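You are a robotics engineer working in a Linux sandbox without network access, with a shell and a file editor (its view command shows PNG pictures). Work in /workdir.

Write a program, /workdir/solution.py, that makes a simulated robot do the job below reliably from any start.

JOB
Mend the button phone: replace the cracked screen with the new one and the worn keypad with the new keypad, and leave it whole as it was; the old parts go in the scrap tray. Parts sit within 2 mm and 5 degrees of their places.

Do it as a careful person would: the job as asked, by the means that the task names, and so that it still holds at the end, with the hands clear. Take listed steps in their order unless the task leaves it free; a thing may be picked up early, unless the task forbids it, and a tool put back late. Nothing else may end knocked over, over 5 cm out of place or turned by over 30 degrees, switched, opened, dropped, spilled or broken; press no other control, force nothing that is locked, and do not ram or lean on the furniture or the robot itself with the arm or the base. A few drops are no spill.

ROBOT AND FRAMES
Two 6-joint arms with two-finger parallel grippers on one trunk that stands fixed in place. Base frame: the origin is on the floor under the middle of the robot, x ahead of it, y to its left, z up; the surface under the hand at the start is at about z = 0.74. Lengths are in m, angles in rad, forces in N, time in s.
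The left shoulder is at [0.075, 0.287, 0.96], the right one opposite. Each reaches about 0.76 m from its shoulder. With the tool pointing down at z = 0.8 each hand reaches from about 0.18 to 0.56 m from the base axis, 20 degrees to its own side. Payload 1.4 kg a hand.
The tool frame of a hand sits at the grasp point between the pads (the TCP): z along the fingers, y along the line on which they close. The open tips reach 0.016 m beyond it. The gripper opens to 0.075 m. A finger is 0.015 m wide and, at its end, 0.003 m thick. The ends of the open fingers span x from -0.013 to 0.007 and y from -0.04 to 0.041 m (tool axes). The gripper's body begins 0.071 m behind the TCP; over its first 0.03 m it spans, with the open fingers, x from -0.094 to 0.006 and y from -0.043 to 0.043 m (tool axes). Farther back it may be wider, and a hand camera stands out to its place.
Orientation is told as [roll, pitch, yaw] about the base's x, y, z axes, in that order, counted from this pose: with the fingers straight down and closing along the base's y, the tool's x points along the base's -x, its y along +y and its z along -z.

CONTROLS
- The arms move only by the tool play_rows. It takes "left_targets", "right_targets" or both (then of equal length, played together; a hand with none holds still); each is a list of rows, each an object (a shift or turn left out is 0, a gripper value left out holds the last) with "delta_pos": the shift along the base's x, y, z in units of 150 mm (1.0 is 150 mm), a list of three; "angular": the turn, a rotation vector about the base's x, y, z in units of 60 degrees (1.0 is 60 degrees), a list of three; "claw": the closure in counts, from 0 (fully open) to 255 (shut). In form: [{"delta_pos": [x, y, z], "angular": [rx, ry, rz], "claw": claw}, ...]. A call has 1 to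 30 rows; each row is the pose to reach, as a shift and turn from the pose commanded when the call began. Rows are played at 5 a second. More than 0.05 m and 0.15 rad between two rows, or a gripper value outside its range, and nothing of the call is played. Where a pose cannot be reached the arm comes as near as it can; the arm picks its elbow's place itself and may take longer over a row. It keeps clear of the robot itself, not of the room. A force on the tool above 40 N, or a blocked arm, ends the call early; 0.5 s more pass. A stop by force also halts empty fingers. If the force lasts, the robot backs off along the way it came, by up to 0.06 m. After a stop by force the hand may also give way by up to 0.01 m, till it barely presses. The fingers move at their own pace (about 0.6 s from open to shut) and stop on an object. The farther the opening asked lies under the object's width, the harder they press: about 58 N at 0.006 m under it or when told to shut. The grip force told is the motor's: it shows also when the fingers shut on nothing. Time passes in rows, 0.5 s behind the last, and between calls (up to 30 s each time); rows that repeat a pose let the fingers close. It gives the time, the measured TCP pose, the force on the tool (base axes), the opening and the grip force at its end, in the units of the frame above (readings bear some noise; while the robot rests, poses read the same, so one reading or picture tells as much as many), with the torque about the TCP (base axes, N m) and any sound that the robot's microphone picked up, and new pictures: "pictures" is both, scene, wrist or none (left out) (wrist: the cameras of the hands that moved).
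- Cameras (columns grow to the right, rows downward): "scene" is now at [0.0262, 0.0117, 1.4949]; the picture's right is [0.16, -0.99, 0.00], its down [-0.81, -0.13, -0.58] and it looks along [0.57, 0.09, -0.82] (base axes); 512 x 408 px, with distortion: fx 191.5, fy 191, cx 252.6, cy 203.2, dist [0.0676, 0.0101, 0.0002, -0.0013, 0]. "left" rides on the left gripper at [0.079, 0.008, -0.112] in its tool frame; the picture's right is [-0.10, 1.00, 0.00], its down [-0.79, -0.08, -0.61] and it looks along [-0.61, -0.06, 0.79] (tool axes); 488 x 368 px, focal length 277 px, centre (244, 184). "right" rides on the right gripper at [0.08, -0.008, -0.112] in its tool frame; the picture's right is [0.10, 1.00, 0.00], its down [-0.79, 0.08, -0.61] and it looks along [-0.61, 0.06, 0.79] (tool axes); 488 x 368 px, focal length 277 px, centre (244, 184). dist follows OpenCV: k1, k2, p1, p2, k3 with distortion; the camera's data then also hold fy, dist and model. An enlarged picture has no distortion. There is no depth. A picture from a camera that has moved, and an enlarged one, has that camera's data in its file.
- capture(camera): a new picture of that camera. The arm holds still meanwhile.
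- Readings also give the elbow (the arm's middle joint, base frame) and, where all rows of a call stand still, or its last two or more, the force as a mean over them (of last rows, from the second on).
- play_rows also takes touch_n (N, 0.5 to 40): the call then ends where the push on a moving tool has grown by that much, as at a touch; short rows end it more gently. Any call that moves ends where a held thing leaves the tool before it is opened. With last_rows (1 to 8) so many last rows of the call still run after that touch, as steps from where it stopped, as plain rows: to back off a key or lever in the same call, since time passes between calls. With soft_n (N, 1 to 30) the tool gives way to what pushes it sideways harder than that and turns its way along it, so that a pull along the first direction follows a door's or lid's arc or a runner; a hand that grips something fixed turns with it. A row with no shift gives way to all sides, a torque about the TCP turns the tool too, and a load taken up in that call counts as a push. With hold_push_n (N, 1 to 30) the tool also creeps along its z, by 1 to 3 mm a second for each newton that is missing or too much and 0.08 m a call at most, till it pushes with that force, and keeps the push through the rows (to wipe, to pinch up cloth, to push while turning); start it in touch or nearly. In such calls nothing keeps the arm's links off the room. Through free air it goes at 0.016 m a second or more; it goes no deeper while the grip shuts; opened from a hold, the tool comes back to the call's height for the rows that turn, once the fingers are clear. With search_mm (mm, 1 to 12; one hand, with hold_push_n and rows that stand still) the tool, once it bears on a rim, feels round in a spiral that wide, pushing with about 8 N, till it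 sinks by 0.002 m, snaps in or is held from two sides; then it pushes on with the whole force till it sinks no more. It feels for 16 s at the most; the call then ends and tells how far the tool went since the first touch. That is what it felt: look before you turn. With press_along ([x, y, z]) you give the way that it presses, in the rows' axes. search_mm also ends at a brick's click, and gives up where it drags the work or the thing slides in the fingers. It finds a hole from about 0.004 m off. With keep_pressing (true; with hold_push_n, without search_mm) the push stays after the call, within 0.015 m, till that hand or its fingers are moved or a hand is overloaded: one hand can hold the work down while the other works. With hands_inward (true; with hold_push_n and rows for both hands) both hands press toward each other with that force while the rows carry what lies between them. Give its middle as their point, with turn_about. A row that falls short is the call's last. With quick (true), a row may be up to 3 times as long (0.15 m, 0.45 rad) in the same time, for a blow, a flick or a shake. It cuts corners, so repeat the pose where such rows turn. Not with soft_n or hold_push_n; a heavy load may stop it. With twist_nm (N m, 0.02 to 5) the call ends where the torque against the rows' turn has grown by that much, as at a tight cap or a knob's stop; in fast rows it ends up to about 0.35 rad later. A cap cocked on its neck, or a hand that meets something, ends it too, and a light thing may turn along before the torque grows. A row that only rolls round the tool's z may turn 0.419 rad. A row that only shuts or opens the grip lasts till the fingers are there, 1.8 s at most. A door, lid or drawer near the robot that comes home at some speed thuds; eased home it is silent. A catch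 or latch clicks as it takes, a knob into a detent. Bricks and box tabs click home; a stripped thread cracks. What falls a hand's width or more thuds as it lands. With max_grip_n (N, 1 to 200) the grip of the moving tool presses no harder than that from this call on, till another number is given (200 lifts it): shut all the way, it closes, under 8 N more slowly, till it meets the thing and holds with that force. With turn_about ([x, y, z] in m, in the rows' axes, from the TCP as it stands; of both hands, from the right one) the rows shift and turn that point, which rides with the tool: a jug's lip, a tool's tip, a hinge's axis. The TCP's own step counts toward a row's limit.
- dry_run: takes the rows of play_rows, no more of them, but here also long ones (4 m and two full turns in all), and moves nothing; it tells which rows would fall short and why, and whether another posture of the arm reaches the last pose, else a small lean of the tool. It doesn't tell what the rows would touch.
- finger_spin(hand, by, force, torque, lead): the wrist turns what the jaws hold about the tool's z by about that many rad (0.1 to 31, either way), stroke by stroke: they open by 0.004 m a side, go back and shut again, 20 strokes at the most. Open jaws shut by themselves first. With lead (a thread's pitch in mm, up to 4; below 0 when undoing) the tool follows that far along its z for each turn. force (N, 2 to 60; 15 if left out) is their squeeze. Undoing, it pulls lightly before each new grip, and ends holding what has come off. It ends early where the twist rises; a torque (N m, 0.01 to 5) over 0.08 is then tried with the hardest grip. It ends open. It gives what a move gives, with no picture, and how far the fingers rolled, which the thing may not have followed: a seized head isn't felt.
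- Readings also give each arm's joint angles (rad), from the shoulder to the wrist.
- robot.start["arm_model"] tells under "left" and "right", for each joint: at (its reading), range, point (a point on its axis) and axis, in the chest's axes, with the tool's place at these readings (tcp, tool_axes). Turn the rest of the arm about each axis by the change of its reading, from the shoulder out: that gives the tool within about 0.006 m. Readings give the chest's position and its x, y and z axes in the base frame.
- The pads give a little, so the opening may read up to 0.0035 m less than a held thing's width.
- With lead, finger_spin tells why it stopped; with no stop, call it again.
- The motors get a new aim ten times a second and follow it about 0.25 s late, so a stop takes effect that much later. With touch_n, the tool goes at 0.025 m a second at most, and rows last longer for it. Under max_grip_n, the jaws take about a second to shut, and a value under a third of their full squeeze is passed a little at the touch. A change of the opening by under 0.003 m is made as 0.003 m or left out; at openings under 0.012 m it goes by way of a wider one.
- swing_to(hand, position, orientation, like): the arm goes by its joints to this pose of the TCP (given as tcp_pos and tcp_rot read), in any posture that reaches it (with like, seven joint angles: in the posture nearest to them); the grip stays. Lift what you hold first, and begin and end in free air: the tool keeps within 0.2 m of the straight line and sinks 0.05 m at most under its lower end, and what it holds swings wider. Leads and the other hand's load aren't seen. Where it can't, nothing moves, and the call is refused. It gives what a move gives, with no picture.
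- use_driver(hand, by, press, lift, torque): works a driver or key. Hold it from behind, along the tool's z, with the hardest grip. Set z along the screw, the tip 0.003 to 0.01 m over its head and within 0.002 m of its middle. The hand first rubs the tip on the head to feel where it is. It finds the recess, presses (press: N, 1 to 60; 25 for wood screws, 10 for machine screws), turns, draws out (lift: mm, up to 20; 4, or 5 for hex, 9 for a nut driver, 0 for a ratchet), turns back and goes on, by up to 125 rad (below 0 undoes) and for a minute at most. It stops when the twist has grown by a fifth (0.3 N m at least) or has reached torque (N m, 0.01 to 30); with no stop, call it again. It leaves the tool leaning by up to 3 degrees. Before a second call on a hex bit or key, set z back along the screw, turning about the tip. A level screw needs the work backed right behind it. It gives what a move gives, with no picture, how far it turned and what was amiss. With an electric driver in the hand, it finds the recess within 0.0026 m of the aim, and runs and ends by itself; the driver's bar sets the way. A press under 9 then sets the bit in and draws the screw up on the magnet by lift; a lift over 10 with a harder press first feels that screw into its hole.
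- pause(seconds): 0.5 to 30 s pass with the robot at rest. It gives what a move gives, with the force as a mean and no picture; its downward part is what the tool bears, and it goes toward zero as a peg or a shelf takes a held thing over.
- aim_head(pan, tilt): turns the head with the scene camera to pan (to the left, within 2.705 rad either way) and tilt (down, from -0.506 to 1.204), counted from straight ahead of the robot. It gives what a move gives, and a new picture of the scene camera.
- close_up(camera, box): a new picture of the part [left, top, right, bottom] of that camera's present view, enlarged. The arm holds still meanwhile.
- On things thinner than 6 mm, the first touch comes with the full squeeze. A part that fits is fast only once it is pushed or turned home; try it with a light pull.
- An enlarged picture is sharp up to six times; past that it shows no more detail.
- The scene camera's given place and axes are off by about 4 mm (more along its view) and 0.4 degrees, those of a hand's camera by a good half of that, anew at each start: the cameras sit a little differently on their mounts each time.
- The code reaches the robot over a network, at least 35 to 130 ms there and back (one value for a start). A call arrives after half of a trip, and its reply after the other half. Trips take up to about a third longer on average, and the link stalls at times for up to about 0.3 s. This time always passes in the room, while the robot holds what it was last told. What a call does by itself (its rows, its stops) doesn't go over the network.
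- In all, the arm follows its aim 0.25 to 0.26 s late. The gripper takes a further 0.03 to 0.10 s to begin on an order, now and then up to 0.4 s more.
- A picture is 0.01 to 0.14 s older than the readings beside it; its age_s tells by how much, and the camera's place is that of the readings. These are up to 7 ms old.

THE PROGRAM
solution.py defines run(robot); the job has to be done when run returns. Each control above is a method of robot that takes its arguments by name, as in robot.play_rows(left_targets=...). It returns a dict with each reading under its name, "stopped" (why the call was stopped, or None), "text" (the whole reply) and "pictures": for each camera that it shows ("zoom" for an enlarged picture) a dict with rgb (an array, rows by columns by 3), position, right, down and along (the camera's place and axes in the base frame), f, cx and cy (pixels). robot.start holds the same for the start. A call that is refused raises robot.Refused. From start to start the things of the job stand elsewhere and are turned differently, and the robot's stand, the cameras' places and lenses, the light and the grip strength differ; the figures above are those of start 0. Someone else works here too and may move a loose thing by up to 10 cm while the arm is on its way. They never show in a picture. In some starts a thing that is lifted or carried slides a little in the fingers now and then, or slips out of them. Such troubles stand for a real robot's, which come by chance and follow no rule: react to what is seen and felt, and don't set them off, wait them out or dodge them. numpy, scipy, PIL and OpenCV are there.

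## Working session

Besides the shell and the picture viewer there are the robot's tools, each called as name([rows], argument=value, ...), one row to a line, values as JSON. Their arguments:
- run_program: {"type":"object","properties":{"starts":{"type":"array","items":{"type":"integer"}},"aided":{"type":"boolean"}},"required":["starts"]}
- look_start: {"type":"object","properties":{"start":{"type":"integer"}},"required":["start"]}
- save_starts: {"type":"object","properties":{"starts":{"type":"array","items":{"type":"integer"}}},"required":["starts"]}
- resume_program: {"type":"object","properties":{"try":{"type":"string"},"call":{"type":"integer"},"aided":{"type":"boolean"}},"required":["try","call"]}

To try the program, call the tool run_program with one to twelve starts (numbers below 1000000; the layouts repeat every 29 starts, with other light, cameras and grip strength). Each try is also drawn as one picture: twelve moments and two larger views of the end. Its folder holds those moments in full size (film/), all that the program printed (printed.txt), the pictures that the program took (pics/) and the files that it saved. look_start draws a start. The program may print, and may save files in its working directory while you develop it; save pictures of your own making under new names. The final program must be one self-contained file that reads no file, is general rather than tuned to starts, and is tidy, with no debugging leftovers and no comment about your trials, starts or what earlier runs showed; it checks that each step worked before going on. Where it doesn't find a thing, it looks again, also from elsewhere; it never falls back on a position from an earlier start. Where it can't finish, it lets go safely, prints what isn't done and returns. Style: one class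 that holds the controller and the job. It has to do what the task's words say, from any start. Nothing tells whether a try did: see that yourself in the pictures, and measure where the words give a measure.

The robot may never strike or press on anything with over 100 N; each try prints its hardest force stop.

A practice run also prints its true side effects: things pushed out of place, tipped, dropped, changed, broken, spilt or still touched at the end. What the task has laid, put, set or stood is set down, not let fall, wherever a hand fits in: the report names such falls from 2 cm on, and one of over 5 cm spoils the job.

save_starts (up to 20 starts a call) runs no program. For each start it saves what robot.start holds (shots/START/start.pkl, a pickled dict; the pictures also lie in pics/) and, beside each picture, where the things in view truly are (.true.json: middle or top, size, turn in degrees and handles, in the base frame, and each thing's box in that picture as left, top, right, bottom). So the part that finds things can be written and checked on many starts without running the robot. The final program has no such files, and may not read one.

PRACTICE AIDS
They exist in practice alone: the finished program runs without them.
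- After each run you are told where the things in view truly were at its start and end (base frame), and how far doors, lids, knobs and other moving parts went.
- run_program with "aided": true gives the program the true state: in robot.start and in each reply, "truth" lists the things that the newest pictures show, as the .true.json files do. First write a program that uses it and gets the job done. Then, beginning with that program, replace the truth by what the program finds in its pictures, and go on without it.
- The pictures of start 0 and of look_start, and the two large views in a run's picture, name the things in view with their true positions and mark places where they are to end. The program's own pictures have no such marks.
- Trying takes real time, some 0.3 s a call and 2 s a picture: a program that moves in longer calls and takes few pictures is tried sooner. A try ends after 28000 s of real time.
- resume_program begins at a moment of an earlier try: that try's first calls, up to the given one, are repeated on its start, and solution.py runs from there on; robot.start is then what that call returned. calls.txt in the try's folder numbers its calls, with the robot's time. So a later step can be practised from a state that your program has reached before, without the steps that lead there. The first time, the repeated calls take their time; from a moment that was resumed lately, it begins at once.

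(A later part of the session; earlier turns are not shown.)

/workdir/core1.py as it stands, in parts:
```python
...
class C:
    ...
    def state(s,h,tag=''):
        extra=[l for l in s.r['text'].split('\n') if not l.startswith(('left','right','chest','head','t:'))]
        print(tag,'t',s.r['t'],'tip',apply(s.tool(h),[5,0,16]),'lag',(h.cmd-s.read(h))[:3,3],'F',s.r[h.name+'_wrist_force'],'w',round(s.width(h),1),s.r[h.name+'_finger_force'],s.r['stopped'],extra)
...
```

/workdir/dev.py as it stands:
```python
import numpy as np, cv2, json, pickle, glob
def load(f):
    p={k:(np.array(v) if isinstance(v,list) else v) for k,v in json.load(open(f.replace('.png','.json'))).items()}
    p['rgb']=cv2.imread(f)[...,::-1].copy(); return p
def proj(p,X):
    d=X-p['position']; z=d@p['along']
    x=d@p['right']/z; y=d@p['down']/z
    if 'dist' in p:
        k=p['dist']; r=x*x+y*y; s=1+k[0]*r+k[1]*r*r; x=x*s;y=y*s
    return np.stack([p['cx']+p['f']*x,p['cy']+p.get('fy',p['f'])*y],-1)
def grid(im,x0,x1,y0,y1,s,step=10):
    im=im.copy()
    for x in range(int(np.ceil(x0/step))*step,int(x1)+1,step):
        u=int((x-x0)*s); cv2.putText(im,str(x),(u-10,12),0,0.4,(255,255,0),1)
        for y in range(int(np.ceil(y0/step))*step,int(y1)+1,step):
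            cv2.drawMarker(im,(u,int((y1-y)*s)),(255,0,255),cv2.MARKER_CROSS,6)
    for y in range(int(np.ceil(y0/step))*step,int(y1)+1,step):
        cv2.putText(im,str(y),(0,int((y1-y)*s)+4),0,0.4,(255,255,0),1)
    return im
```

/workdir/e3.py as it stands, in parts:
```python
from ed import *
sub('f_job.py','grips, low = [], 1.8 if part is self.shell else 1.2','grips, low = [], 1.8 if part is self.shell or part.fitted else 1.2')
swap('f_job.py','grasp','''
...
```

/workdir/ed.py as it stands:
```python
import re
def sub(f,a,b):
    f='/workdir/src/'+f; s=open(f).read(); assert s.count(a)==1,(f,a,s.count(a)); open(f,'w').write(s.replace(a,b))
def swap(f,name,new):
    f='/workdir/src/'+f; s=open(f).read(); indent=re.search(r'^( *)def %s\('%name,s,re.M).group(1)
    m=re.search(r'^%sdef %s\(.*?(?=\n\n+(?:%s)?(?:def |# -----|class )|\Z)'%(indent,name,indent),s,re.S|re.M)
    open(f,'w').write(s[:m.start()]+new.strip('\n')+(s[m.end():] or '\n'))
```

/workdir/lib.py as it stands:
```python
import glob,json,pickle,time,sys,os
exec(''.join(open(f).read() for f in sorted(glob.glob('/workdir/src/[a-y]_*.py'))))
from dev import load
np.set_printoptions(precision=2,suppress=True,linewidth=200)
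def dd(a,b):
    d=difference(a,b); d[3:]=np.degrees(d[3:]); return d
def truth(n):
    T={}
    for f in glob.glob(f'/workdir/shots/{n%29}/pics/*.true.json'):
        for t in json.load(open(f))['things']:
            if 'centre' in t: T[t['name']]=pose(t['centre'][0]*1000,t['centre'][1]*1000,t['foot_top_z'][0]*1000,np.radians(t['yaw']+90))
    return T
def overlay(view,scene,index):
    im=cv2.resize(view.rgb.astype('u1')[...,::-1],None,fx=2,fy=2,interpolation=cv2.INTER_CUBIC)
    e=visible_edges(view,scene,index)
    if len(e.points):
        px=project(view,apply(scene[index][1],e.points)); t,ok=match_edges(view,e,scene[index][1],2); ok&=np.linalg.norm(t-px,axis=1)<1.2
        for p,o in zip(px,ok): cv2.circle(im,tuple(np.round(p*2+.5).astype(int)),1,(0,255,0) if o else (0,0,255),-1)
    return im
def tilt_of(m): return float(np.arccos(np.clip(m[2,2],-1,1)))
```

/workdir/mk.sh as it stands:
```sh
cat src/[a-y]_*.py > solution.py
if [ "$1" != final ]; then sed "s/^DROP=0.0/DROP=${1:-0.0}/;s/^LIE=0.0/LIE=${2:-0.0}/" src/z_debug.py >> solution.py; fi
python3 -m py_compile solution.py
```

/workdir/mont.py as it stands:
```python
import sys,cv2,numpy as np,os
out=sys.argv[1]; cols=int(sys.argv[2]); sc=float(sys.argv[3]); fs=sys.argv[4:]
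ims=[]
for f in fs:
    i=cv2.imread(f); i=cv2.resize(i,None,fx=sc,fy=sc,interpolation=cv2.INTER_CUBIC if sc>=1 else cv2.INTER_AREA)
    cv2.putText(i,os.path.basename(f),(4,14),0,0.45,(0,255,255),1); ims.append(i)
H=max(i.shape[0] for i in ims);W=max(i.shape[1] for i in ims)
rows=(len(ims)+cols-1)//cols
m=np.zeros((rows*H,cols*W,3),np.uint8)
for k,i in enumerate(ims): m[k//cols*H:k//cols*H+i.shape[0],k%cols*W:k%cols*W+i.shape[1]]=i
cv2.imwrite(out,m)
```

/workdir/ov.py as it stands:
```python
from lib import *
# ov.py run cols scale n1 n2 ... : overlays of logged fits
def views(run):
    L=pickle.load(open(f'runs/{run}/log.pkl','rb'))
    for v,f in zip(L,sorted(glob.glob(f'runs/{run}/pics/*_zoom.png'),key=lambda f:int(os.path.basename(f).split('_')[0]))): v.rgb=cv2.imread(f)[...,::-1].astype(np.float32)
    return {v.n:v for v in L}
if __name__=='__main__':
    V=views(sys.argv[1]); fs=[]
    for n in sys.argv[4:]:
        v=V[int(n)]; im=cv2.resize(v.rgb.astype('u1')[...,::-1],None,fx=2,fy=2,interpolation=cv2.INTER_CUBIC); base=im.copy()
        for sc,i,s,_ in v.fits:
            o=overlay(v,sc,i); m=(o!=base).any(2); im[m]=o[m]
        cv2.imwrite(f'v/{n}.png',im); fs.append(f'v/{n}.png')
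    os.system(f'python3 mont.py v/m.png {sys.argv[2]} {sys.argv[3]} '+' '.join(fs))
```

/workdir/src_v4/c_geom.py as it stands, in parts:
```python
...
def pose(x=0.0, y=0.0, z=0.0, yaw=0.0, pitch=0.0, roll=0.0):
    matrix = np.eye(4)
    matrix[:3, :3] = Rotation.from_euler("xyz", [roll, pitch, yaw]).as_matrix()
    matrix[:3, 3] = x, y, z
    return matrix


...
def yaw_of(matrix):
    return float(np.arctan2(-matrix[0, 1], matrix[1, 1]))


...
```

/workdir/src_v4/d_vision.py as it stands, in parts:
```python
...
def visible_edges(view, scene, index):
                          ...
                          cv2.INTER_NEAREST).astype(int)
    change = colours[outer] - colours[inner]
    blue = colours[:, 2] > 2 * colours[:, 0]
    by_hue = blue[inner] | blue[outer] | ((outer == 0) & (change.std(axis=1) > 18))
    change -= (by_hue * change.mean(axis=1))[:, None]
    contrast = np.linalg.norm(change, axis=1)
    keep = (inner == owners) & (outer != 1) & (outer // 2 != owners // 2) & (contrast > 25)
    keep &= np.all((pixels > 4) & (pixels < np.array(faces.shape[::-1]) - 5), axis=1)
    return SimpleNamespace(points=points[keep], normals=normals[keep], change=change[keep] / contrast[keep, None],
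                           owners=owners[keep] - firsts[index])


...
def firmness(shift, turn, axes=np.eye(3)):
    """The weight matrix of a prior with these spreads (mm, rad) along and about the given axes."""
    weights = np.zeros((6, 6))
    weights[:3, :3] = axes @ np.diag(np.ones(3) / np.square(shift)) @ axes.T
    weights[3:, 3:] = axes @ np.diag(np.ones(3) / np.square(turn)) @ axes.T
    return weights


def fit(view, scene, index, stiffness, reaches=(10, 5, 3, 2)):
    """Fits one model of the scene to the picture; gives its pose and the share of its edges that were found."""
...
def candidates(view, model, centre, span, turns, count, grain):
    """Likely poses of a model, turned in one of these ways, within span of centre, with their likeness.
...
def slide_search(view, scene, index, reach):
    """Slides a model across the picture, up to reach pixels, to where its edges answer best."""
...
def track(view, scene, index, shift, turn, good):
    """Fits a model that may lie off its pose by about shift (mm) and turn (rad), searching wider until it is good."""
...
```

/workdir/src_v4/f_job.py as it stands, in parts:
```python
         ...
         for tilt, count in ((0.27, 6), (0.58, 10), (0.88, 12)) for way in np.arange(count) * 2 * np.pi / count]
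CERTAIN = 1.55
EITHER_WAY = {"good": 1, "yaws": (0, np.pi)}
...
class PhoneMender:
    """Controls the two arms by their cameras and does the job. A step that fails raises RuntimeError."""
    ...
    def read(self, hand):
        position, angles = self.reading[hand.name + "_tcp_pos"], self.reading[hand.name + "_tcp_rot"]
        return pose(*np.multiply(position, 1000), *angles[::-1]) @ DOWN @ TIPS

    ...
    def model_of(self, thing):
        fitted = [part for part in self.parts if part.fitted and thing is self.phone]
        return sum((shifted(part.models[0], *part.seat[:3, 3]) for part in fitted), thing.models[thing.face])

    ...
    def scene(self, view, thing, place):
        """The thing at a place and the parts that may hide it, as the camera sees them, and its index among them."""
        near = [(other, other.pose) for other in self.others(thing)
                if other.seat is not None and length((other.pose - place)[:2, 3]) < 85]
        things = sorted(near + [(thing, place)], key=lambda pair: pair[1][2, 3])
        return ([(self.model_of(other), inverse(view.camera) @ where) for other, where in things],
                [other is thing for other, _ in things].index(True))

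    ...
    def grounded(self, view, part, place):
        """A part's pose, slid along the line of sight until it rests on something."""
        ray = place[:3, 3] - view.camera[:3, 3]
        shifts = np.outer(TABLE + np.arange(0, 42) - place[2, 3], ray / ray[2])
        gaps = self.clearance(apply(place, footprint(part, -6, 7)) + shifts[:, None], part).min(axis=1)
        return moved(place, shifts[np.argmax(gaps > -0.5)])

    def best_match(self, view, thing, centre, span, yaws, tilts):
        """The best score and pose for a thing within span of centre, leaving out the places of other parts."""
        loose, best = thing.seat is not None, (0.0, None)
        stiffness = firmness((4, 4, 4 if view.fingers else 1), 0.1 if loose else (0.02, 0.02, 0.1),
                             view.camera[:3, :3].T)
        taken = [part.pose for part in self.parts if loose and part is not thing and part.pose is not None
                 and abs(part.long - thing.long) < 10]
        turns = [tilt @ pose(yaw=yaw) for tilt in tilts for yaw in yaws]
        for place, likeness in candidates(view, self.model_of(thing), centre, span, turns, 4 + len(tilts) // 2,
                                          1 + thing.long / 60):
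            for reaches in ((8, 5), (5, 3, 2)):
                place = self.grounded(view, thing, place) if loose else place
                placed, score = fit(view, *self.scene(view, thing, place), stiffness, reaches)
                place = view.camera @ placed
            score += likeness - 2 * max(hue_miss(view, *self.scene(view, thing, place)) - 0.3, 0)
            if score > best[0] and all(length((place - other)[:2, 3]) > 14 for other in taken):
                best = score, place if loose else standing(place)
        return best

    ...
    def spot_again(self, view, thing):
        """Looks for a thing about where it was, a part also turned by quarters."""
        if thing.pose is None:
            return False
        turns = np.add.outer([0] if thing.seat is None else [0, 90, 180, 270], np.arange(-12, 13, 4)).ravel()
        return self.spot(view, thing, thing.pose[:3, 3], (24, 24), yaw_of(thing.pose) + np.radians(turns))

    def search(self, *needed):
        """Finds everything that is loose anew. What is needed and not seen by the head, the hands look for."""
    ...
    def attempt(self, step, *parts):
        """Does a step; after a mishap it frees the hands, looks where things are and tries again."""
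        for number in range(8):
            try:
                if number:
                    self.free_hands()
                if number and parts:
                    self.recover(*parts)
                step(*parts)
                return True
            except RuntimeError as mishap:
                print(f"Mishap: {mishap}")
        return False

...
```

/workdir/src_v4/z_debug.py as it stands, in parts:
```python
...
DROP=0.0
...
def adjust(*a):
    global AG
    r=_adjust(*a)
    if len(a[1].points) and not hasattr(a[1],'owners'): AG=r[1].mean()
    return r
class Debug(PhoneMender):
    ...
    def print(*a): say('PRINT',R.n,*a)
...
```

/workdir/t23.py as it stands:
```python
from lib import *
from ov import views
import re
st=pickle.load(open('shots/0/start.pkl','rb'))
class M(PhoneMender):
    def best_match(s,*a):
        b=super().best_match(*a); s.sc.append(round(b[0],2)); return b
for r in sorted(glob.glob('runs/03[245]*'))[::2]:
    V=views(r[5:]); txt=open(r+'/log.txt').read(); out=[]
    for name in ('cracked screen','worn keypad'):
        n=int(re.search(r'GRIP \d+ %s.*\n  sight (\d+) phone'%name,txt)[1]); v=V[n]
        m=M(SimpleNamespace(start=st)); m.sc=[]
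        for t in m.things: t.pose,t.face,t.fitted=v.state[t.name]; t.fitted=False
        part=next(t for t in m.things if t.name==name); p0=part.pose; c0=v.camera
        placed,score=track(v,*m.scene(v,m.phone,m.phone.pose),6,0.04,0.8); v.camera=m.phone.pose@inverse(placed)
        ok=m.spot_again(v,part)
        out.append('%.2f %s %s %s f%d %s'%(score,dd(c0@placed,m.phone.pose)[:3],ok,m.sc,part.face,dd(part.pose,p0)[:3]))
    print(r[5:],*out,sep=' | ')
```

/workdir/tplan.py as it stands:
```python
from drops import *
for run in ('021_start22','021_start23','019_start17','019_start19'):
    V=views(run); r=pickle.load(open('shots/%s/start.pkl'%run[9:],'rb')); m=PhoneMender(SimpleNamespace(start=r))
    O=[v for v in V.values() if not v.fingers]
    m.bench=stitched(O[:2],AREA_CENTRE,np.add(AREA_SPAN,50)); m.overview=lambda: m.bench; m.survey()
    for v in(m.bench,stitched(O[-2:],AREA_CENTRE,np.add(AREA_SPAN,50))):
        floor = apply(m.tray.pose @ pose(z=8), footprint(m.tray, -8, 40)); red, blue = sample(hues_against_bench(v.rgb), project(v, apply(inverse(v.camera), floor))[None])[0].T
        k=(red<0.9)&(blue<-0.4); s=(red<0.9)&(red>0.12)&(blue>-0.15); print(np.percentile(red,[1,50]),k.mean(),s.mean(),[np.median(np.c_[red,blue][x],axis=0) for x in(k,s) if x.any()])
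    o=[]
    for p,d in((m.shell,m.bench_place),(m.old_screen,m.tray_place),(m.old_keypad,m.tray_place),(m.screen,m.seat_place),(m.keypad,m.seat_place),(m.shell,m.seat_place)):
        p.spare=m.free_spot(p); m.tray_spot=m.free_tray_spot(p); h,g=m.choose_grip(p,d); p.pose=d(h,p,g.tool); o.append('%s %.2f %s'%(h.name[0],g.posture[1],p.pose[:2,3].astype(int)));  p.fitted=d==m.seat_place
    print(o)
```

View /workdir/v/m.png

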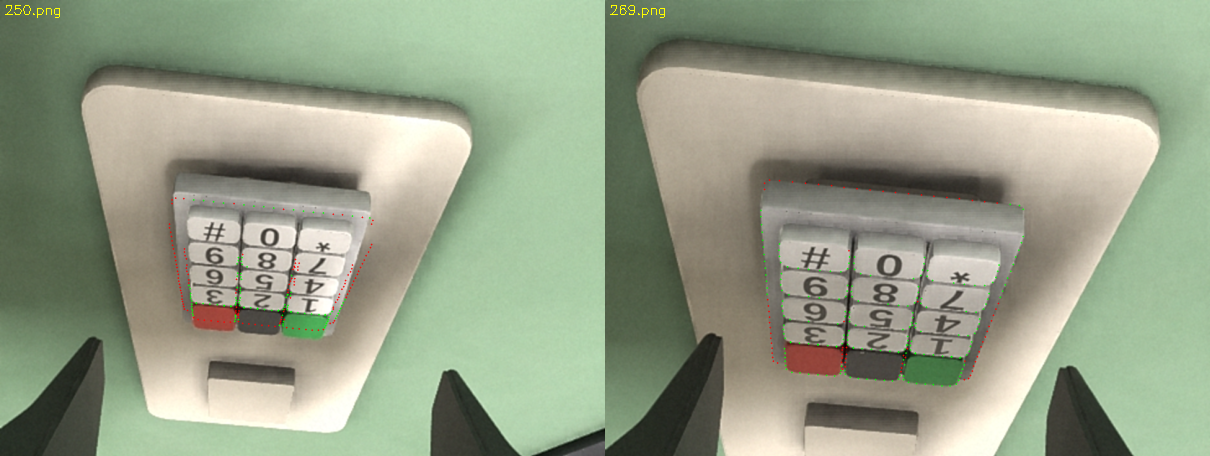

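```bash
cd /workdir; cat > t27.py <<'E'
from lib import *
from ov import views
import re
st=pickle.load(open('shots/0/start.pkl','rb'))
if not os.path.exists('/tmp/kv.pkl'):
    K=[]
    for r in sorted(glob.glob('runs/03[456]*')+glob.glob('runs/04[012]*')):
        txt=open(r+'/log.txt').read(); ms=[(int(n),s) for n,s in re.findall(r'spot (\d+) new keypad True \[(.*?)\]',txt)]
        ms=[n for n,s in ms if max(map(float,s.split(',')))<1.66]
        if ms:
            V=views(r[5:])
            for n in ms: V[n].tag=r[6:8]+'/'+r.split('start')[1]+':%d'%n; V[n].fits=V[n].truth=None; K.append(V[n])
    pickle.dump(K,open('/tmp/kv.pkl','wb'))
K=pickle.load(open('/tmp/kv.pkl','rb'))
for v in K:
    m=PhoneMender(SimpleNamespace(start=st))
    for t in m.things: t.pose,t.face,t.fitted=v.state[t.name]
    th=m.keypad; th.face=0; yaws=yaw_of(th.pose)+np.radians(np.arange(-12,13,4)); out=[]
    stiff=firmness((4,4,4),0.1,v.camera[:3,:3].T)
    C=candidates(v,th.models[0],th.pose[:3,3],(24,24),[pose(yaw=y) for y in yaws],4,1+th.long/60)
    for var in range(4):
        best=(0,)
        for place,like in C:
            for k,reaches in enumerate([((8,5),(5,3,2)),((5,4),(5,3,2)),((5,4),(5,3,2)),((8,5),(5,3,2))][var]):
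                place=m.grounded(v,th,place)
                if var==2 and k==0: place=v.camera@slide_search(v,*m.scene(v,th,place),16)[0]
                placed,score=fit(v,*m.scene(v,th,place),stiff,reaches); place=v.camera@placed
            best=max(best,(score+like,score,like,place),key=lambda b:b[0])
        if var==3:
            placed,score=track(v,*m.scene(v,th,m.grounded(v,th,C[0][0])),3,0.04,0.72); best=(score+C[0][1],score,C[0][1],v.camera@placed)
        out.append('%.2f t%2.0f'%(best[0],np.degrees(tilt_of(best[3]))))
    if len({o[:3] for o in out})>1 or float(out[0][:4])<1.5: print(v.tag,'%.2f'%C[0][1],*out,sep=' | ')
print(len(K))
E
python3 t27.py
```

```text
34/69:251 | 0.89 | 1.47 t 4 | 1.22 t 3 | 1.66 t 1 | 1.64 t 1
35/81:195 | 0.91 | 1.54 t 3 | 1.48 t 6 | 1.71 t 1 | 1.71 t 1
35/86:177 | 0.94 | 1.38 t 6 | 1.38 t 6 | 1.74 t 2 | 1.73 t 2
36/102:197 | 0.91 | 1.29 t 9 | 1.32 t 9 | 1.77 t 0 | 1.77 t 0
36/104:207 | 0.95 | 1.47 t 5 | 1.45 t 5 | 1.81 t 1 | 1.81 t 1
36/108:198 | 0.93 | 1.45 t 2 | 1.46 t 2 | 1.75 t 1 | 1.75 t 1
40/111:287 | 0.94 | 1.45 t 5 | 1.43 t 6 | 1.61 t 1 | 1.73 t 1
40/113:243 | 0.45 | 0.49 t 4 | 0.50 t 3 | 0.58 t 3 | 0.55 t 1
42/126:416 | 0.93 | 1.28 t 8 | 1.22 t 4 | 1.48 t 1 | 1.50 t 0
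42/127:211 | 0.92 | 1.49 t 3 | 1.23 t 3 | 1.68 t 1 | 1.68 t 1
42/128:250 | 0.92 | 1.32 t 3 | 1.26 t 4 | 1.75 t 1 | 1.75 t 1
42/128:267 | 0.92 | 1.54 t 1 | 1.20 t 2 | 1.75 t 1 | 1.75 t 1
42/130:194 | 0.93 | 1.62 t 1 | 1.48 t 2 | 1.69 t 1 | 1.70 t 1
42/134:467 | 0.86 | 1.26 t 0 | 1.37 t 2 | 1.76 t 0 | 1.76 t 0
15
```

```bash
cd /workdir; cat > e4.py <<'E'
from ed import *
sub('f_job.py','''                place = self.grounded(view, thing, place) if loose else place
''','''                place = self.grounded(view, thing, place) if loose else place
                if view.fingers:
                    place = view.camera @ slide_search(view, *self.scene(view, thing, place), 2 * reaches[0])[0]
''')
E
grep -q "2 \* reaches" src/f_job.py || python3 e4.py; cat > t28.py <<'E'
from lib import *
from ov import views
import re,collections
st=pickle.load(open('shots/0/start.pkl','rb')); D=collections.defaultdict(list)
class M(PhoneMender):
    def best_match(s,*a):
        b=super().best_match(*a); s.sc.append(round(b[0],2)); return b
for r in sorted(glob.glob('runs/03[56]*')+glob.glob('runs/042*'))[int(sys.argv[1])::2]:
    V=views(r[5:])
    for n,name,ok,sc in re.findall(r'spot (\d+) ([a-z ]+) (True|False) \[(.*?)\]',open(r+'/log.txt').read()):
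        v=V[int(n)]; m=M(SimpleNamespace(start=st)); m.sc=[]; old=max(map(float,sc.split(',')))
        for t in m.things: t.pose,t.face,t.fitted=v.state[t.name]
        now=m.spot_again(v,next(t for t in m.things if t.name==name)); D[name].append(max(m.sc)-old)
        if str(now)!=ok or (now and max(m.sc)<old-0.06): print(r[6:8]+'/'+r.split('start')[1],n,name,ok,sc,now,m.sc)
for k in D: print(k,len(D[k]),np.percentile(D[k],[0,10,50,90,100]))
E
export OMP_NUM_THREADS=1; timeout 560 python3 t28.py 0 > /tmp/o0 & timeout 560 python3 t28.py 1 > /tmp/o1; wait; cat /tmp/o0 /tmp/o1
```

```text
42/125 93 cracked screen True 1.52, 1.29, 0.0, 0.0 True [1.26, 1.27, 0.0, 0.0]
42/127 83 cracked screen True 1.42, 1.77 True [1.56]
front shell 34 [-0.06 -0.01  0.    0.01  0.06]
cracked screen 12 [-0.25 -0.19  0.    0.01  0.07]
worn keypad 15 [0.   0.   0.   0.13 0.25]
new screen 19 [0.   0.   0.   0.   0.07]
new keypad 21 [-0.01  0.    0.    0.3   0.36]
35/78 90 cracked screen False 0.63, 1.24, 0.0, 0.0 True [1.33, 1.24, 0.0, 0.29]
36/103 72 cracked screen True 1.51, 1.42, 0.0, 0.05 True [1.42, 1.39, 0.0, 0.09]
36/107 85 cracked screen False 0.79, 1.23, 0.0, 0.04 True [1.36, 1.3, 0.0, 0.63]
42/126 416 new keypad True 1.28, 1.65 True [1.21, 1.35, 0.65, 1.21]
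42/134 414 front shell True 0.69, 1.44, 0.74, 0.89 True [0.67, 1.12, 0.74, 1.21]
front shell 33 [-0.23 -0.01  0.    0.    0.01]
cracked screen 22 [-0.09 -0.01  0.    0.08  0.13]
worn keypad 18 [-0.05 -0.01  0.    0.2   0.34]
new screen 25 [0.   0.   0.   0.   0.03]
new keypad 30 [-0.3   0.    0.    0.22  0.5 ]
```

```bash
cd /workdir; cat > e5.py <<'E'
from ed import *
sub('f_job.py','''        for place, likeness in candidates(view, self.model_of(thing), centre, span, turns, 4 + len(tilts) // 2,
                                          1 + thing.long / 60):
''','''        guesses = candidates(view, self.model_of(thing), centre, span, turns, 4 + len(tilts) // 2, 1 + thing.long / 60)
        for (place, likeness), slide in product(guesses, {False, bool(view.fingers)}):
''')
sub('f_job.py','''                if view.fingers:
                    place = view.camera @ slide''','''                if slide:
                    place = view.camera @ slide''')
sub('f_job.py','''        """The best score and pose for a thing within span of centre, leaving out the places of other parts."""
''','''        """The best score and pose for a thing within span of centre, leaving out the places of other parts.

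        In a hand's finer picture, each guess is also tried after sliding it onto the edges."""
''')
sub('f_job.py','CERTAIN = 1.55','CERTAIN = 1.6')
E
grep -q "if slide" src/f_job.py || python3 e5.py; export OMP_NUM_THREADS=1; timeout 570 python3 t28.py 0 > /tmp/o0 & timeout 570 python3 t28.py 1 > /tmp/o1; wait; cat /tmp/o0 /tmp/o1
```

```text
front shell 34 [0.   0.   0.   0.01 0.06]
cracked screen 12 [0.   0.   0.   0.01 0.07]
worn keypad 15 [0.   0.   0.   0.13 0.25]
new screen 19 [0.   0.   0.   0.   0.07]
new keypad 21 [0.   0.   0.   0.3  0.36]
35/78 90 cracked screen False 0.63, 1.24, 0.0, 0.0 True [1.33, 1.24, 0.0, 0.29]
36/107 85 cracked screen False 0.79, 1.23, 0.0, 0.04 True [1.36, 1.3, 0.0, 0.63]
front shell 33 [0.   0.   0.   0.   0.01]
cracked screen 22 [0.   0.   0.   0.08 0.13]
worn keypad 18 [0.   0.   0.   0.2  0.34]
new screen 25 [0.   0.   0.   0.   0.03]
new keypad 30 [0.   0.   0.   0.22 0.5 ]
```

```bash
cd /workdir; python3 - <<'E'
from ed import *
sub('f_job.py','except RuntimeError as mishap:','except (RuntimeError, ValueError, cv2.error) as mishap:')
E
bash mk.sh final; wc -l solution.py; awk 'length>120{print FILENAME": "FNR": "length}' solution.py; python3 -m pyflakes solution.py 2>&1 | head -3; python3 - <<'E'
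import ast,re
s=open('/workdir/solution.py').read(); t=ast.parse(s)
names=[n.name for n in ast.walk(t) if isinstance(n,(ast.FunctionDef,ast.ClassDef))]+[x.id for n in t.body if isinstance(n,ast.Assign) for x in ast.walk(n.targets[0]) if isinstance(x,ast.Name)]
print('unused',[n for n in names if len(re.findall(r'\b%s\b'%n,s))<2])
kw=[k.arg for n in ast.walk(t) if isinstance(n,ast.Call) and getattr(n.func,'id','')=='SimpleNamespace' for k in n.keywords if k.arg]
print('unread fields',[k for k in set(kw) if not re.search(r'\.%s\b'%k,s)])
for f in ast.walk(t):
    if isinstance(f,ast.FunctionDef):
        ld={n.id for n in ast.walk(f) if isinstance(n,ast.Name) and isinstance(n.ctx,ast.Load)}
        un=[a for a in {n.id for n in ast.walk(f) if isinstance(n,ast.Name)}|{a.arg for a in f.args.args} if a not in ld and a not in('_','self')]
        if un: print(f.name,un)
print([n.name for n in ast.walk(t) if isinstance(n,ast.ClassDef)], re.findall(r'open\(|pickle|truth|trial|debug',s))
E
timeout 300 python3 tplan.py | tail -1
```

```text
1361 solution.py
python3.13: No module named pyflakes
unused ['run', '__init__']
unread fields ['owners']
block ['long', 'foot', 'clear', 'colour', 'step', 'x', 'y', 'top', 'wide', 'radius']
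tray_place ['part']
['PhoneMender'] []
['r 0.24 [336  57]', 'l 0.54 [511 166]', 'l 0.36 [443 167]', 'r 0.36 [496 -32]', 'r 0.18 [444 -32]', 'r 0.24 [470 -32]']
```

```bash
cd /workdir; grep -q "owners=owners" src/d_vision.py && python3 - <<'E'
from ed import *
sub('d_vision.py','''change=change[keep] / contrast[keep, None],
                           owners=owners[keep] - firsts[index])''','''change=change[keep] / contrast[keep, None])''')
sub('z_debug.py',"not hasattr(a[1],'owners')","inspect.currentframe().f_back.f_code.co_name=='calibrate'")
E
bash mk.sh final; grep -c "Debug\|DROP" solution.py; tail -5 solution.py; timeout 300 python3 t23.py | head -1; rm -rf src_v5; cp -r src src_v5; cp solution.py solution_v5_final.py; md5sum solution.py
```

```text
0
        print("Not done: " + "; ".join(step[0] for step in steps) if steps else "The phone is mended.")


def run(robot):
    PhoneMender(robot).mend()
032_start41 | 0.91 [ 0.47  0.   -0.11] True [1.72] f0 [-0.96  0.    0.45] | 0.99 [-0.05  0.01  0.11] True [1.72] f0 [-0.23  0.01  0.01]
9bea333643f90967b5c245e743249384  solution.py
```

run_program(starts=[135,136,137,138,139,140,141,142,143,144])

```text
start 135: the program ran to its end; ended at 428 s after 362 calls; force stops 0; side effects: none; picture: runs/043_start135/film.png
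truly, at the start (base frame, m): new screen middle [0.429, -0.141, 0.756], turned -104.0 degrees; new keypad middle [0.348, -0.121, 0.757], turned -104.0 degrees; front shell middle [0.47, -0.03, 0.77], turned -90.0 degrees; cracked screen middle [0.496, -0.03, 0.769], turned -90.0 degrees; worn keypad middle [0.444, -0.03, 0.77], turned -90.0 degrees; mend scrap top [0.475, 0.17, 0.744], turned -90.0 degrees; small parts mat middle [0.388, -0.131, 0.746], turned -104.0 degrees; scrap tray middle [0.475, 0.17, 0.752], turned -90.0 degrees; thumb nut middle [0.547, -0.37, 0.747], turned 0.0 degrees; press plate middle [0.445, -0.442, 0.756], turned -90.0 degrees; thumb nut middle [0.547, -0.425, 0.747], turned 0.0 degrees; leaflet middle [0.701, -0.096, 0.873], turned -90.0 degrees; thumb nut middle [0.547, -0.48, 0.747], turned 0.0 degrees; thumb nut middle [0.547, -0.535, 0.747], turned 0.0 degrees
truly, at the end (base frame, m): new screen middle [0.496, -0.03, 0.769], turned -90.0 degrees; new keypad middle [0.444, -0.03, 0.77], turned -90.0 degrees; front shell middle [0.47, -0.03, 0.77], turned -90.0 degrees; cracked screen middle [0.516, 0.169, 0.747], turned -105.0 degrees; worn keypad middle [0.441, 0.171, 0.748], turned -108.0 degrees; mend scrap top [0.475, 0.17, 0.744], turned -90.0 degrees; press plate middle [0.445, -0.442, 0.756], turned -90.0 degrees; thumb nut middle [0.547, -0.37, 0.747], turned 0.0 degrees; thumb nut middle [0.547, -0.425, 0.747], turned 0.0 degrees; thumb nut middle [0.547, -0.48, 0.747], turned 0.0 degrees; small parts mat middle [0.388, -0.131, 0.746], turned -104.0 degrees; press base middle [0.445, -0.65, 0.767], turned -90.0 degrees; thumb nut middle [0.547, -0.535, 0.747], turned 0.0 degrees; scrap tray middle [0.475, 0.17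, 0.752], turned -90.0 degrees
The phone is mended.

start 136: the program ran to its end; ended at 441 s after 345 calls; force stops 0; side effects: none; picture: runs/043_start136/film.png
truly, at the start (base frame, m): new screen middle [0.606, -0.299, 0.756], turned -86.0 degrees; new keypad middle [0.523, -0.305, 0.757], turned -86.0 degrees; front shell middle [0.52, -0.13, 0.77], turned -90.0 degrees; cracked screen middle [0.546, -0.13, 0.769], turned -90.0 degrees; worn keypad middle [0.494, -0.13, 0.77], turned -90.0 degrees; mend scrap top [0.525, 0.07, 0.744], turned -90.0 degrees; scrap tray middle [0.525, 0.07, 0.752], turned -90.0 degrees; small parts mat middle [0.565, -0.302, 0.746], turned -86.0 degrees; press plate middle [0.495, -0.542, 0.756], turned -90.0 degrees
truly, at the end (base frame, m): new screen middle [0.546, -0.13, 0.769], turned -90.0 degrees; new keypad middle [0.494, -0.13, 0.77], turned -90.0 degrees; front shell middle [0.52, -0.13, 0.77], turned -90.0 degrees; cracked screen middle [0.563, 0.072, 0.747], turned -54.0 degrees; worn keypad middle [0.496, 0.074, 0.748], turned -50.0 degrees; mend scrap top [0.525, 0.07, 0.744], turned -90.0 degrees; press plate middle [0.495, -0.542, 0.756], turned -90.0 degrees; small parts mat middle [0.565, -0.302, 0.746], turned -86.0 degrees; thumb nut middle [0.597, -0.47, 0.747], turned 0.0 degrees; thumb nut middle [0.597, -0.525, 0.747], turned 0.0 degrees; thumb nut middle [0.597, -0.58, 0.747], turned 0.0 degrees
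The phone is mended.

start 137: the program ran to its end; ended at 398 s after 316 calls; force stops 0; side effects: none; picture: runs/043_start137/film.png
truly, at the start (base frame, m): new screen middle [0.47, -0.158, 0.756], turned -104.0 degrees; new keypad middle [0.388, -0.138, 0.757], turned -104.0 degrees; front shell middle [0.47, 0.02, 0.77], turned -90.0 degrees; cracked screen middle [0.496, 0.02, 0.769], turned -90.0 degrees; worn keypad middle [0.444, 0.02, 0.77], turned -90.0 degrees; mend scrap top [0.475, 0.22, 0.744], turned -90.0 degrees; small parts mat middle [0.429, -0.148, 0.746], turned -104.0 degrees; scrap tray middle [0.475, 0.22, 0.752], turned -90.0 degrees; press plate middle [0.445, -0.392, 0.756], turned -90.0 degrees; thumb nut middle [0.547, -0.375, 0.747], turned 0.0 degrees; thumb nut middle [0.547, -0.43, 0.747], turned 0.0 degrees; thumb nut middle [0.547, -0.485, 0.747], turned 0.0 degrees; leaflet middle [0.718, 0.103, 0.873], turned -107.0 degrees
truly, at the end (base frame, m): new screen middle [0.496, 0.02, 0.769], turned -90.0 degrees; new keypad middle [0.444, 0.02, 0.77], turned -90.0 degrees; front shell middle [0.47, 0.02, 0.77], turned -90.0 degrees; cracked screen middle [0.51, 0.222, 0.747], turned -101.0 degrees; worn keypad middle [0.454, 0.219, 0.748], turned -103.0 degrees; mend scrap top [0.475, 0.22, 0.744], turned -90.0 degrees; press plate middle [0.445, -0.392, 0.756], turned -90.0 degrees; press base middle [0.445, -0.6, 0.767], turned -90.0 degrees; thumb nut middle [0.547, -0.375, 0.747], turned 0.0 degrees; scrap tray middle [0.475, 0.22, 0.752], turned -90.0 degrees; thumb nut middle [0.547, -0.43, 0.747], turned 0.0 degrees; thumb nut middle [0.547, -0.32, 0.747], turned 0.0 degrees; thumb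 nut middle [0.547, -0.485, 0.747], turned 0.0 degrees; small parts mat middle [0.429, -0.148, 0.746], turned -104.0 degrees
The phone is mended.

start 138: the program ran to its end; ended at 519 s after 348 calls; force stops 0; side effects: none; picture: runs/043_start138/film.png
truly, at the start (base frame, m): new screen middle [0.575, -0.279, 0.756], turned -118.0 degrees; new keypad middle [0.501, -0.239, 0.757], turned -118.0 degrees; front shell middle [0.47, -0.08, 0.77], turned -90.0 degrees; cracked screen middle [0.496, -0.08, 0.769], turned -90.0 degrees; worn keypad middle [0.444, -0.08, 0.77], turned -90.0 degrees; mend scrap top [0.475, 0.12, 0.744], turned -90.0 degrees; small parts mat middle [0.538, -0.259, 0.746], turned -118.0 degrees; scrap tray middle [0.475, 0.12, 0.752], turned -90.0 degrees; thumb nut middle [0.547, -0.42, 0.747], turned 0.0 degrees; press plate middle [0.445, -0.492, 0.756], turned -90.0 degrees; thumb nut middle [0.547, -0.475, 0.747], turned 0.0 degrees; thumb nut middle [0.547, -0.53, 0.747], turned 0.0 degrees
truly, at the end (base frame, m): new screen middle [0.496, -0.08, 0.769], turned -90.0 degrees; new keypad middle [0.444, -0.08, 0.77], turned -90.0 degrees; front shell middle [0.47, -0.08, 0.77], turned -90.0 degrees; cracked screen middle [0.514, 0.119, 0.747], turned -111.0 degrees; worn keypad middle [0.446, 0.119, 0.748], turned -114.0 degrees; mend scrap top [0.475, 0.12, 0.744], turned -90.0 degrees; press plate middle [0.445, -0.492, 0.756], turned -90.0 degrees; thumb nut middle [0.547, -0.42, 0.747], turned 0.0 degrees; thumb nut middle [0.547, -0.475, 0.747], turned 0.0 degrees; thumb nut middle [0.547, -0.53, 0.747], turned 0.0 degrees; small parts mat middle [0.538, -0.259, 0.746], turned -118.0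 degrees; thumb nut middle [0.547, -0.585, 0.747], turned 0.0 degrees; press base middle [0.445, -0.7, 0.767], turned -90.0 degrees; scrap tray middle [0.475, 0.12, 0.752], turned -90.0 degrees
The phone is mended.

start 139: the program ran to its end; ended at 386 s after 288 calls; force stops 0; side effects: none; picture: runs/043_start139/film.png
truly, at the start (base frame, m): new screen middle [0.514, -0.117, 0.756], turned -98.0 degrees; new keypad middle [0.431, -0.106, 0.757], turned -98.0 degrees; front shell middle [0.52, 0.02, 0.77], turned -90.0 degrees; cracked screen middle [0.546, 0.02, 0.769], turned -90.0 degrees; worn keypad middle [0.494, 0.02, 0.77], turned -90.0 degrees; mend scrap top [0.525, 0.22, 0.744], turned -90.0 degrees; small parts mat middle [0.472, -0.111, 0.746], turned -98.0 degrees; scrap tray middle [0.525, 0.22, 0.752], turned -90.0 degrees; press plate middle [0.495, -0.392, 0.756], turned -90.0 degrees; thumb nut middle [0.597, -0.32, 0.747], turned 0.0 degrees; thumb nut middle [0.597, -0.375, 0.747], turned 0.0 degrees
truly, at the end (base frame, m): new screen middle [0.546, 0.02, 0.769], turned -90.0 degrees; new keypad middle [0.494, 0.02, 0.77], turned -90.0 degrees; front shell middle [0.52, 0.02, 0.77], turned -90.0 degrees; cracked screen middle [0.568, 0.219, 0.747], turned -99.0 degrees; worn keypad middle [0.495, 0.22, 0.748], turned -100.0 degrees; mend scrap top [0.525, 0.22, 0.744], turned -90.0 degrees; press plate middle [0.495, -0.392, 0.756], turned -90.0 degrees; press base middle [0.495, -0.6, 0.767], turned -90.0 degrees; scrap tray middle [0.525, 0.22, 0.752], turned -90.0 degrees; thumb nut middle [0.597, -0.375, 0.747], turned 0.0 degrees; thumb nut middle [0.597, -0.43, 0.747], turned 0.0 degrees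; thumb nut middle [0.597, -0.32, 0.747], turned 0.0 degrees; thumb nut middle [0.597, -0.485, 0.747], turned 0.0 degrees; small parts mat middle [0.472, -0.111, 0.746], turned -98.0 degrees
The phone is mended.

start 140: the program ran to its end; ended at 475 s after 359 calls; force stops 0; side effects: none; picture: runs/043_start140/film.png
truly, at the start (base frame, m): new screen middle [0.539, -0.111, 0.756], turned -74.0 degrees; new keypad middle [0.458, -0.134, 0.757], turned -74.0 degrees; front shell middle [0.47, 0.02, 0.77], turned -90.0 degrees; cracked screen middle [0.496, 0.02, 0.769], turned -90.0 degrees; worn keypad middle [0.444, 0.02, 0.77], turned -90.0 degrees; mend scrap top [0.475, 0.22, 0.744], turned -90.0 degrees; press plate middle [0.445, -0.392, 0.756], turned -90.0 degrees; press base middle [0.445, -0.6, 0.767], turned -90.0 degrees; scrap tray middle [0.475, 0.22, 0.752], turned -90.0 degrees; thumb nut middle [0.547, -0.43, 0.747], turned 0.0 degrees; thumb nut middle [0.547, -0.485, 0.747], turned 0.0 degrees; thumb nut middle [0.547, -0.375, 0.747], turned 0.0 degrees; thumb nut middle [0.547, -0.32, 0.747], turned 0.0 degrees; glued phone middle [0.42, -0.79, 0.745], turned -90.0 degrees; small parts mat middle [0.498, -0.123, 0.746], turned -74.0 degrees
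truly, at the end (base frame, m): new screen middle [0.496, 0.02, 0.769], turned -90.0 degrees; new keypad middle [0.444, 0.02, 0.77], turned -90.0 degrees; front shell middle [0.47, 0.02, 0.77], turned -90.0 degrees; cracked screen middle [0.509, 0.221, 0.747], turned -101.0 degrees; worn keypad middle [0.451, 0.22, 0.748], turned -102.0 degrees; mend scrap top [0.475, 0.22, 0.744], turned -90.0 degrees; press plate middle [0.445, -0.392, 0.756], turned -90.0 degrees; press base middle [0.445, -0.6, 0.767], turned -90.0 degrees; scrap tray middle [0.475, 0.22, 0.752], turned -90.0 degrees; thumb nut middle [0.547, -0.375, 0.747], turned 0.0 degrees; thumb nut middle [0.547, -0.43, 0.747], turned 0.0 degrees; thumb nut middle [0.547, -0.32, 0.747], turned 0.0 degrees; thumb nut middle [0.547, -0.485, 0.747], turned 0.0 degrees; small parts mat middle [0.499, -0.122, 0.746], turned -74.0 degrees
Mishap: the new screen slipped out of the fingers
The phone is mended.

start 141: the program ran to its end; ended at 365 s after 277 calls; force stops 0; side effects: none; picture: runs/043_start141/film.png
truly, at the start (base frame, m): new screen middle [0.529, -0.192, 0.756], turned -81.0 degrees; new keypad middle [0.446, -0.205, 0.757], turned -81.0 degrees; front shell middle [0.47, -0.03, 0.77], turned -90.0 degrees; cracked screen middle [0.496, -0.03, 0.769], turned -90.0 degrees; worn keypad middle [0.444, -0.03, 0.77], turned -90.0 degrees; mend scrap top [0.475, 0.17, 0.744], turned -90.0 degrees; small parts mat middle [0.488, -0.198, 0.746], turned -81.0 degrees; scrap tray middle [0.475, 0.17, 0.752], turned -90.0 degrees; press plate middle [0.445, -0.442, 0.756], turned -90.0 degrees; thumb nut middle [0.547, -0.425, 0.747], turned 0.0 degrees; thumb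 nut middle [0.547, -0.48, 0.747], turned 0.0 degrees; thumb nut middle [0.547, -0.535, 0.747], turned 0.0 degrees
truly, at the end (base frame, m): new screen middle [0.496, -0.03, 0.769], turned -90.0 degrees; new keypad middle [0.444, -0.03, 0.77], turned -90.0 degrees; front shell middle [0.47, -0.03, 0.77], turned -90.0 degrees; cracked screen middle [0.516, 0.17, 0.747], turned -105.0 degrees; worn keypad middle [0.448, 0.17, 0.748], turned -107.0 degrees; mend scrap top [0.475, 0.17, 0.744], turned -90.0 degrees; press plate middle [0.445, -0.442, 0.756], turned -90.0 degrees; thumb nut middle [0.547, -0.425, 0.747], turned 0.0 degrees; thumb nut middle [0.547, -0.37, 0.747], turned 0.0 degrees; thumb nut middle [0.547, -0.48, 0.747], turned 0.0 degrees; small parts mat middle [0.488, -0.198, 0.746], turned -81.0 degrees; press base middle [0.445, -0.65, 0.767], turned -90.0 degrees; thumb nut middle [0.547, -0.535, 0.747], turned 0.0 degrees; scrap tray middle [0.475, 0.17, 0.752], turned -90.0 degrees
The phone is mended.

start 142: the program ran to its end; ended at 446 s after 390 calls; force stops 0; side effects: none; picture: runs/043_start142/film.png
truly, at the start (base frame, m): new screen middle [0.464, -0.049, 0.756], turned -72.0 degrees; new keypad middle [0.384, -0.075, 0.757], turned -72.0 degrees; front shell middle [0.47, 0.07, 0.77], turned -90.0 degrees; cracked screen middle [0.496, 0.07, 0.769], turned -90.0 degrees; worn keypad middle [0.444, 0.07, 0.77], turned -90.0 degrees; mend scrap top [0.475, 0.27, 0.744], turned -90.0 degrees; small parts mat middle [0.424, -0.062, 0.746], turned -72.0 degrees; scrap tray middle [0.475, 0.27, 0.752], turned -90.0 degrees; press plate middle [0.445, -0.342, 0.756], turned -90.0 degrees; thumb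 nut middle [0.547, -0.27, 0.747], turned 0.0 degrees; thumb nut middle [0.547, -0.325, 0.747], turned 0.0 degrees
truly, at the end (base frame, m): new screen middle [0.496, 0.07, 0.769], turned -90.0 degrees; new keypad middle [0.444, 0.07, 0.77], turned -90.0 degrees; front shell middle [0.47, 0.07, 0.77], turned -90.0 degrees; cracked screen middle [0.514, 0.27, 0.747], turned -93.0 degrees; worn keypad middle [0.445, 0.27, 0.748], turned -94.0 degrees; mend scrap top [0.475, 0.27, 0.744], turned -90.0 degrees; press plate middle [0.445, -0.342, 0.756], turned -90.0 degrees; press base middle [0.445, -0.55, 0.767], turned -90.0 degrees; scrap tray middle [0.475, 0.27, 0.752], turned -90.0 degrees; thumb nut middle [0.547, -0.38, 0.747], turned 0.0 degrees; thumb nut middle [0.547, -0.435, 0.747], turned 0.0 degrees; thumb nut middle [0.547, -0.325, 0.747], turned 0.0 degrees; thumb nut middle [0.547, -0.27, 0.747], turned 0.0 degrees; small parts mat middle [0.424, -0.062, 0.746], turned -72.0 degrees; glued phone middle [0.42, -0.74, 0.745], turned -90.0 degrees
The phone is mended.

start 143: the program ran to its end; ended at 395 s after 321 calls; force stops 0; side effects: none; picture: runs/043_start143/film.png
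truly, at the start (base frame, m): new screen middle [0.53, -0.146, 0.756], turned -74.0 degrees; new keypad middle [0.449, -0.17, 0.757], turned -74.0 degrees; front shell middle [0.47, -0.03, 0.77], turned -90.0 degrees; cracked screen middle [0.496, -0.03, 0.769], turned -90.0 degrees; worn keypad middle [0.444, -0.03, 0.77], turned -90.0 degrees; mend scrap top [0.475, 0.17, 0.744], turned -90.0 degrees; small parts mat middle [0.489, -0.158, 0.746], turned -74.0 degrees; scrap tray middle [0.475, 0.17, 0.752], turned -90.0 degrees; press plate middle [0.445, -0.442, 0.756], turned -90.0 degrees; thumb nut middle [0.547, -0.37, 0.747], turned 0.0 degrees; thumb nut middle [0.547, -0.425, 0.747], turned 0.0 degrees; thumb nut middle [0.547, -0.48, 0.747], turned 0.0 degrees; leaflet middle [0.723, 0.059, 0.873], turned -91.0 degrees; thumb nut middle [0.547, -0.535, 0.747], turned 0.0 degrees
truly, at the end (base frame, m): new screen middle [0.496, -0.03, 0.769], turned -90.0 degrees; new keypad middle [0.444, -0.03, 0.77], turned -90.0 degrees; front shell middle [0.47, -0.03, 0.77], turned -90.0 degrees; cracked screen middle [0.513, 0.17, 0.747], turned -107.0 degrees; worn keypad middle [0.442, 0.169, 0.748], turned -110.0 degrees; mend scrap top [0.475, 0.17, 0.744], turned -90.0 degrees; press plate middle [0.445, -0.442, 0.756], turned -90.0 degrees; thumb nut middle [0.547, -0.37, 0.747], turned 0.0 degrees; thumb nut middle [0.547, -0.425, 0.747], turned 0.0 degrees; thumb nut middle [0.547, -0.48, 0.747], turned 0.0 degrees; press base middle [0.445, -0.65, 0.767], turned -90.0 degrees; thumb nut middle [0.547, -0.535, 0.747], turned 0.0 degrees; scrap tray middle [0.475, 0.17, 0.752], turned -90.0 degrees; small parts mat middle [0.489, -0.158, 0.746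], turned -74.0 degrees
The phone is mended.

start 144: the program ran to its end; ended at 415 s after 327 calls; force stops 0; side effects: none; picture: runs/043_start144/film.png
truly, at the start (base frame, m): new screen middle [0.419, -0.054, 0.756], turned -87.0 degrees; new keypad middle [0.335, -0.058, 0.757], turned -87.0 degrees; front shell middle [0.47, 0.07, 0.77], turned -90.0 degrees; cracked screen middle [0.496, 0.07, 0.769], turned -90.0 degrees; worn keypad middle [0.444, 0.07, 0.77], turned -90.0 degrees; mend scrap top [0.475, 0.27, 0.744], turned -90.0 degrees; small parts mat middle [0.377, -0.056, 0.746], turned -87.0 degrees; scrap tray middle [0.475, 0.27, 0.752], turned -90.0 degrees; leaflet middle [0.733, 0.167, 0.873], turned -105.0 degrees; press plate middle [0.445, -0.342, 0.756], turned -90.0 degrees; thumb nut middle [0.547, -0.27, 0.747], turned 0.0 degrees; thumb nut middle [0.547, -0.325, 0.747], turned 0.0 degrees
truly, at the end (base frame, m): new screen middle [0.496, 0.07, 0.769], turned -90.0 degrees; new keypad middle [0.444, 0.07, 0.77], turned -90.0 degrees; front shell middle [0.47, 0.07, 0.77], turned -90.0 degrees; cracked screen middle [0.512, 0.271, 0.747], turned -93.0 degrees; worn keypad middle [0.444, 0.272, 0.748], turned -94.0 degrees; mend scrap top [0.475, 0.27, 0.744], turned -90.0 degrees; press plate middle [0.445, -0.342, 0.756], turned -90.0 degrees; press base middle [0.445, -0.55, 0.767], turned -90.0 degrees; scrap tray middle [0.475, 0.27, 0.752], turned -90.0 degrees; thumb nut middle [0.547, -0.38, 0.747], turned 0.0 degrees; thumb nut middle [0.547, -0.435, 0.747], turned 0.0 degrees; thumb nut middle [0.547, -0.325, 0.747], turned 0.0 degrees; thumb nut middle [0.547, -0.27, 0.747], turned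 0.0 degrees; small parts mat middle [0.377, -0.056, 0.746], turned -87.0 degrees; glued phone middle [0.42, -0.74, 0.745], turned -90.0 degrees
The phone is mended.
```

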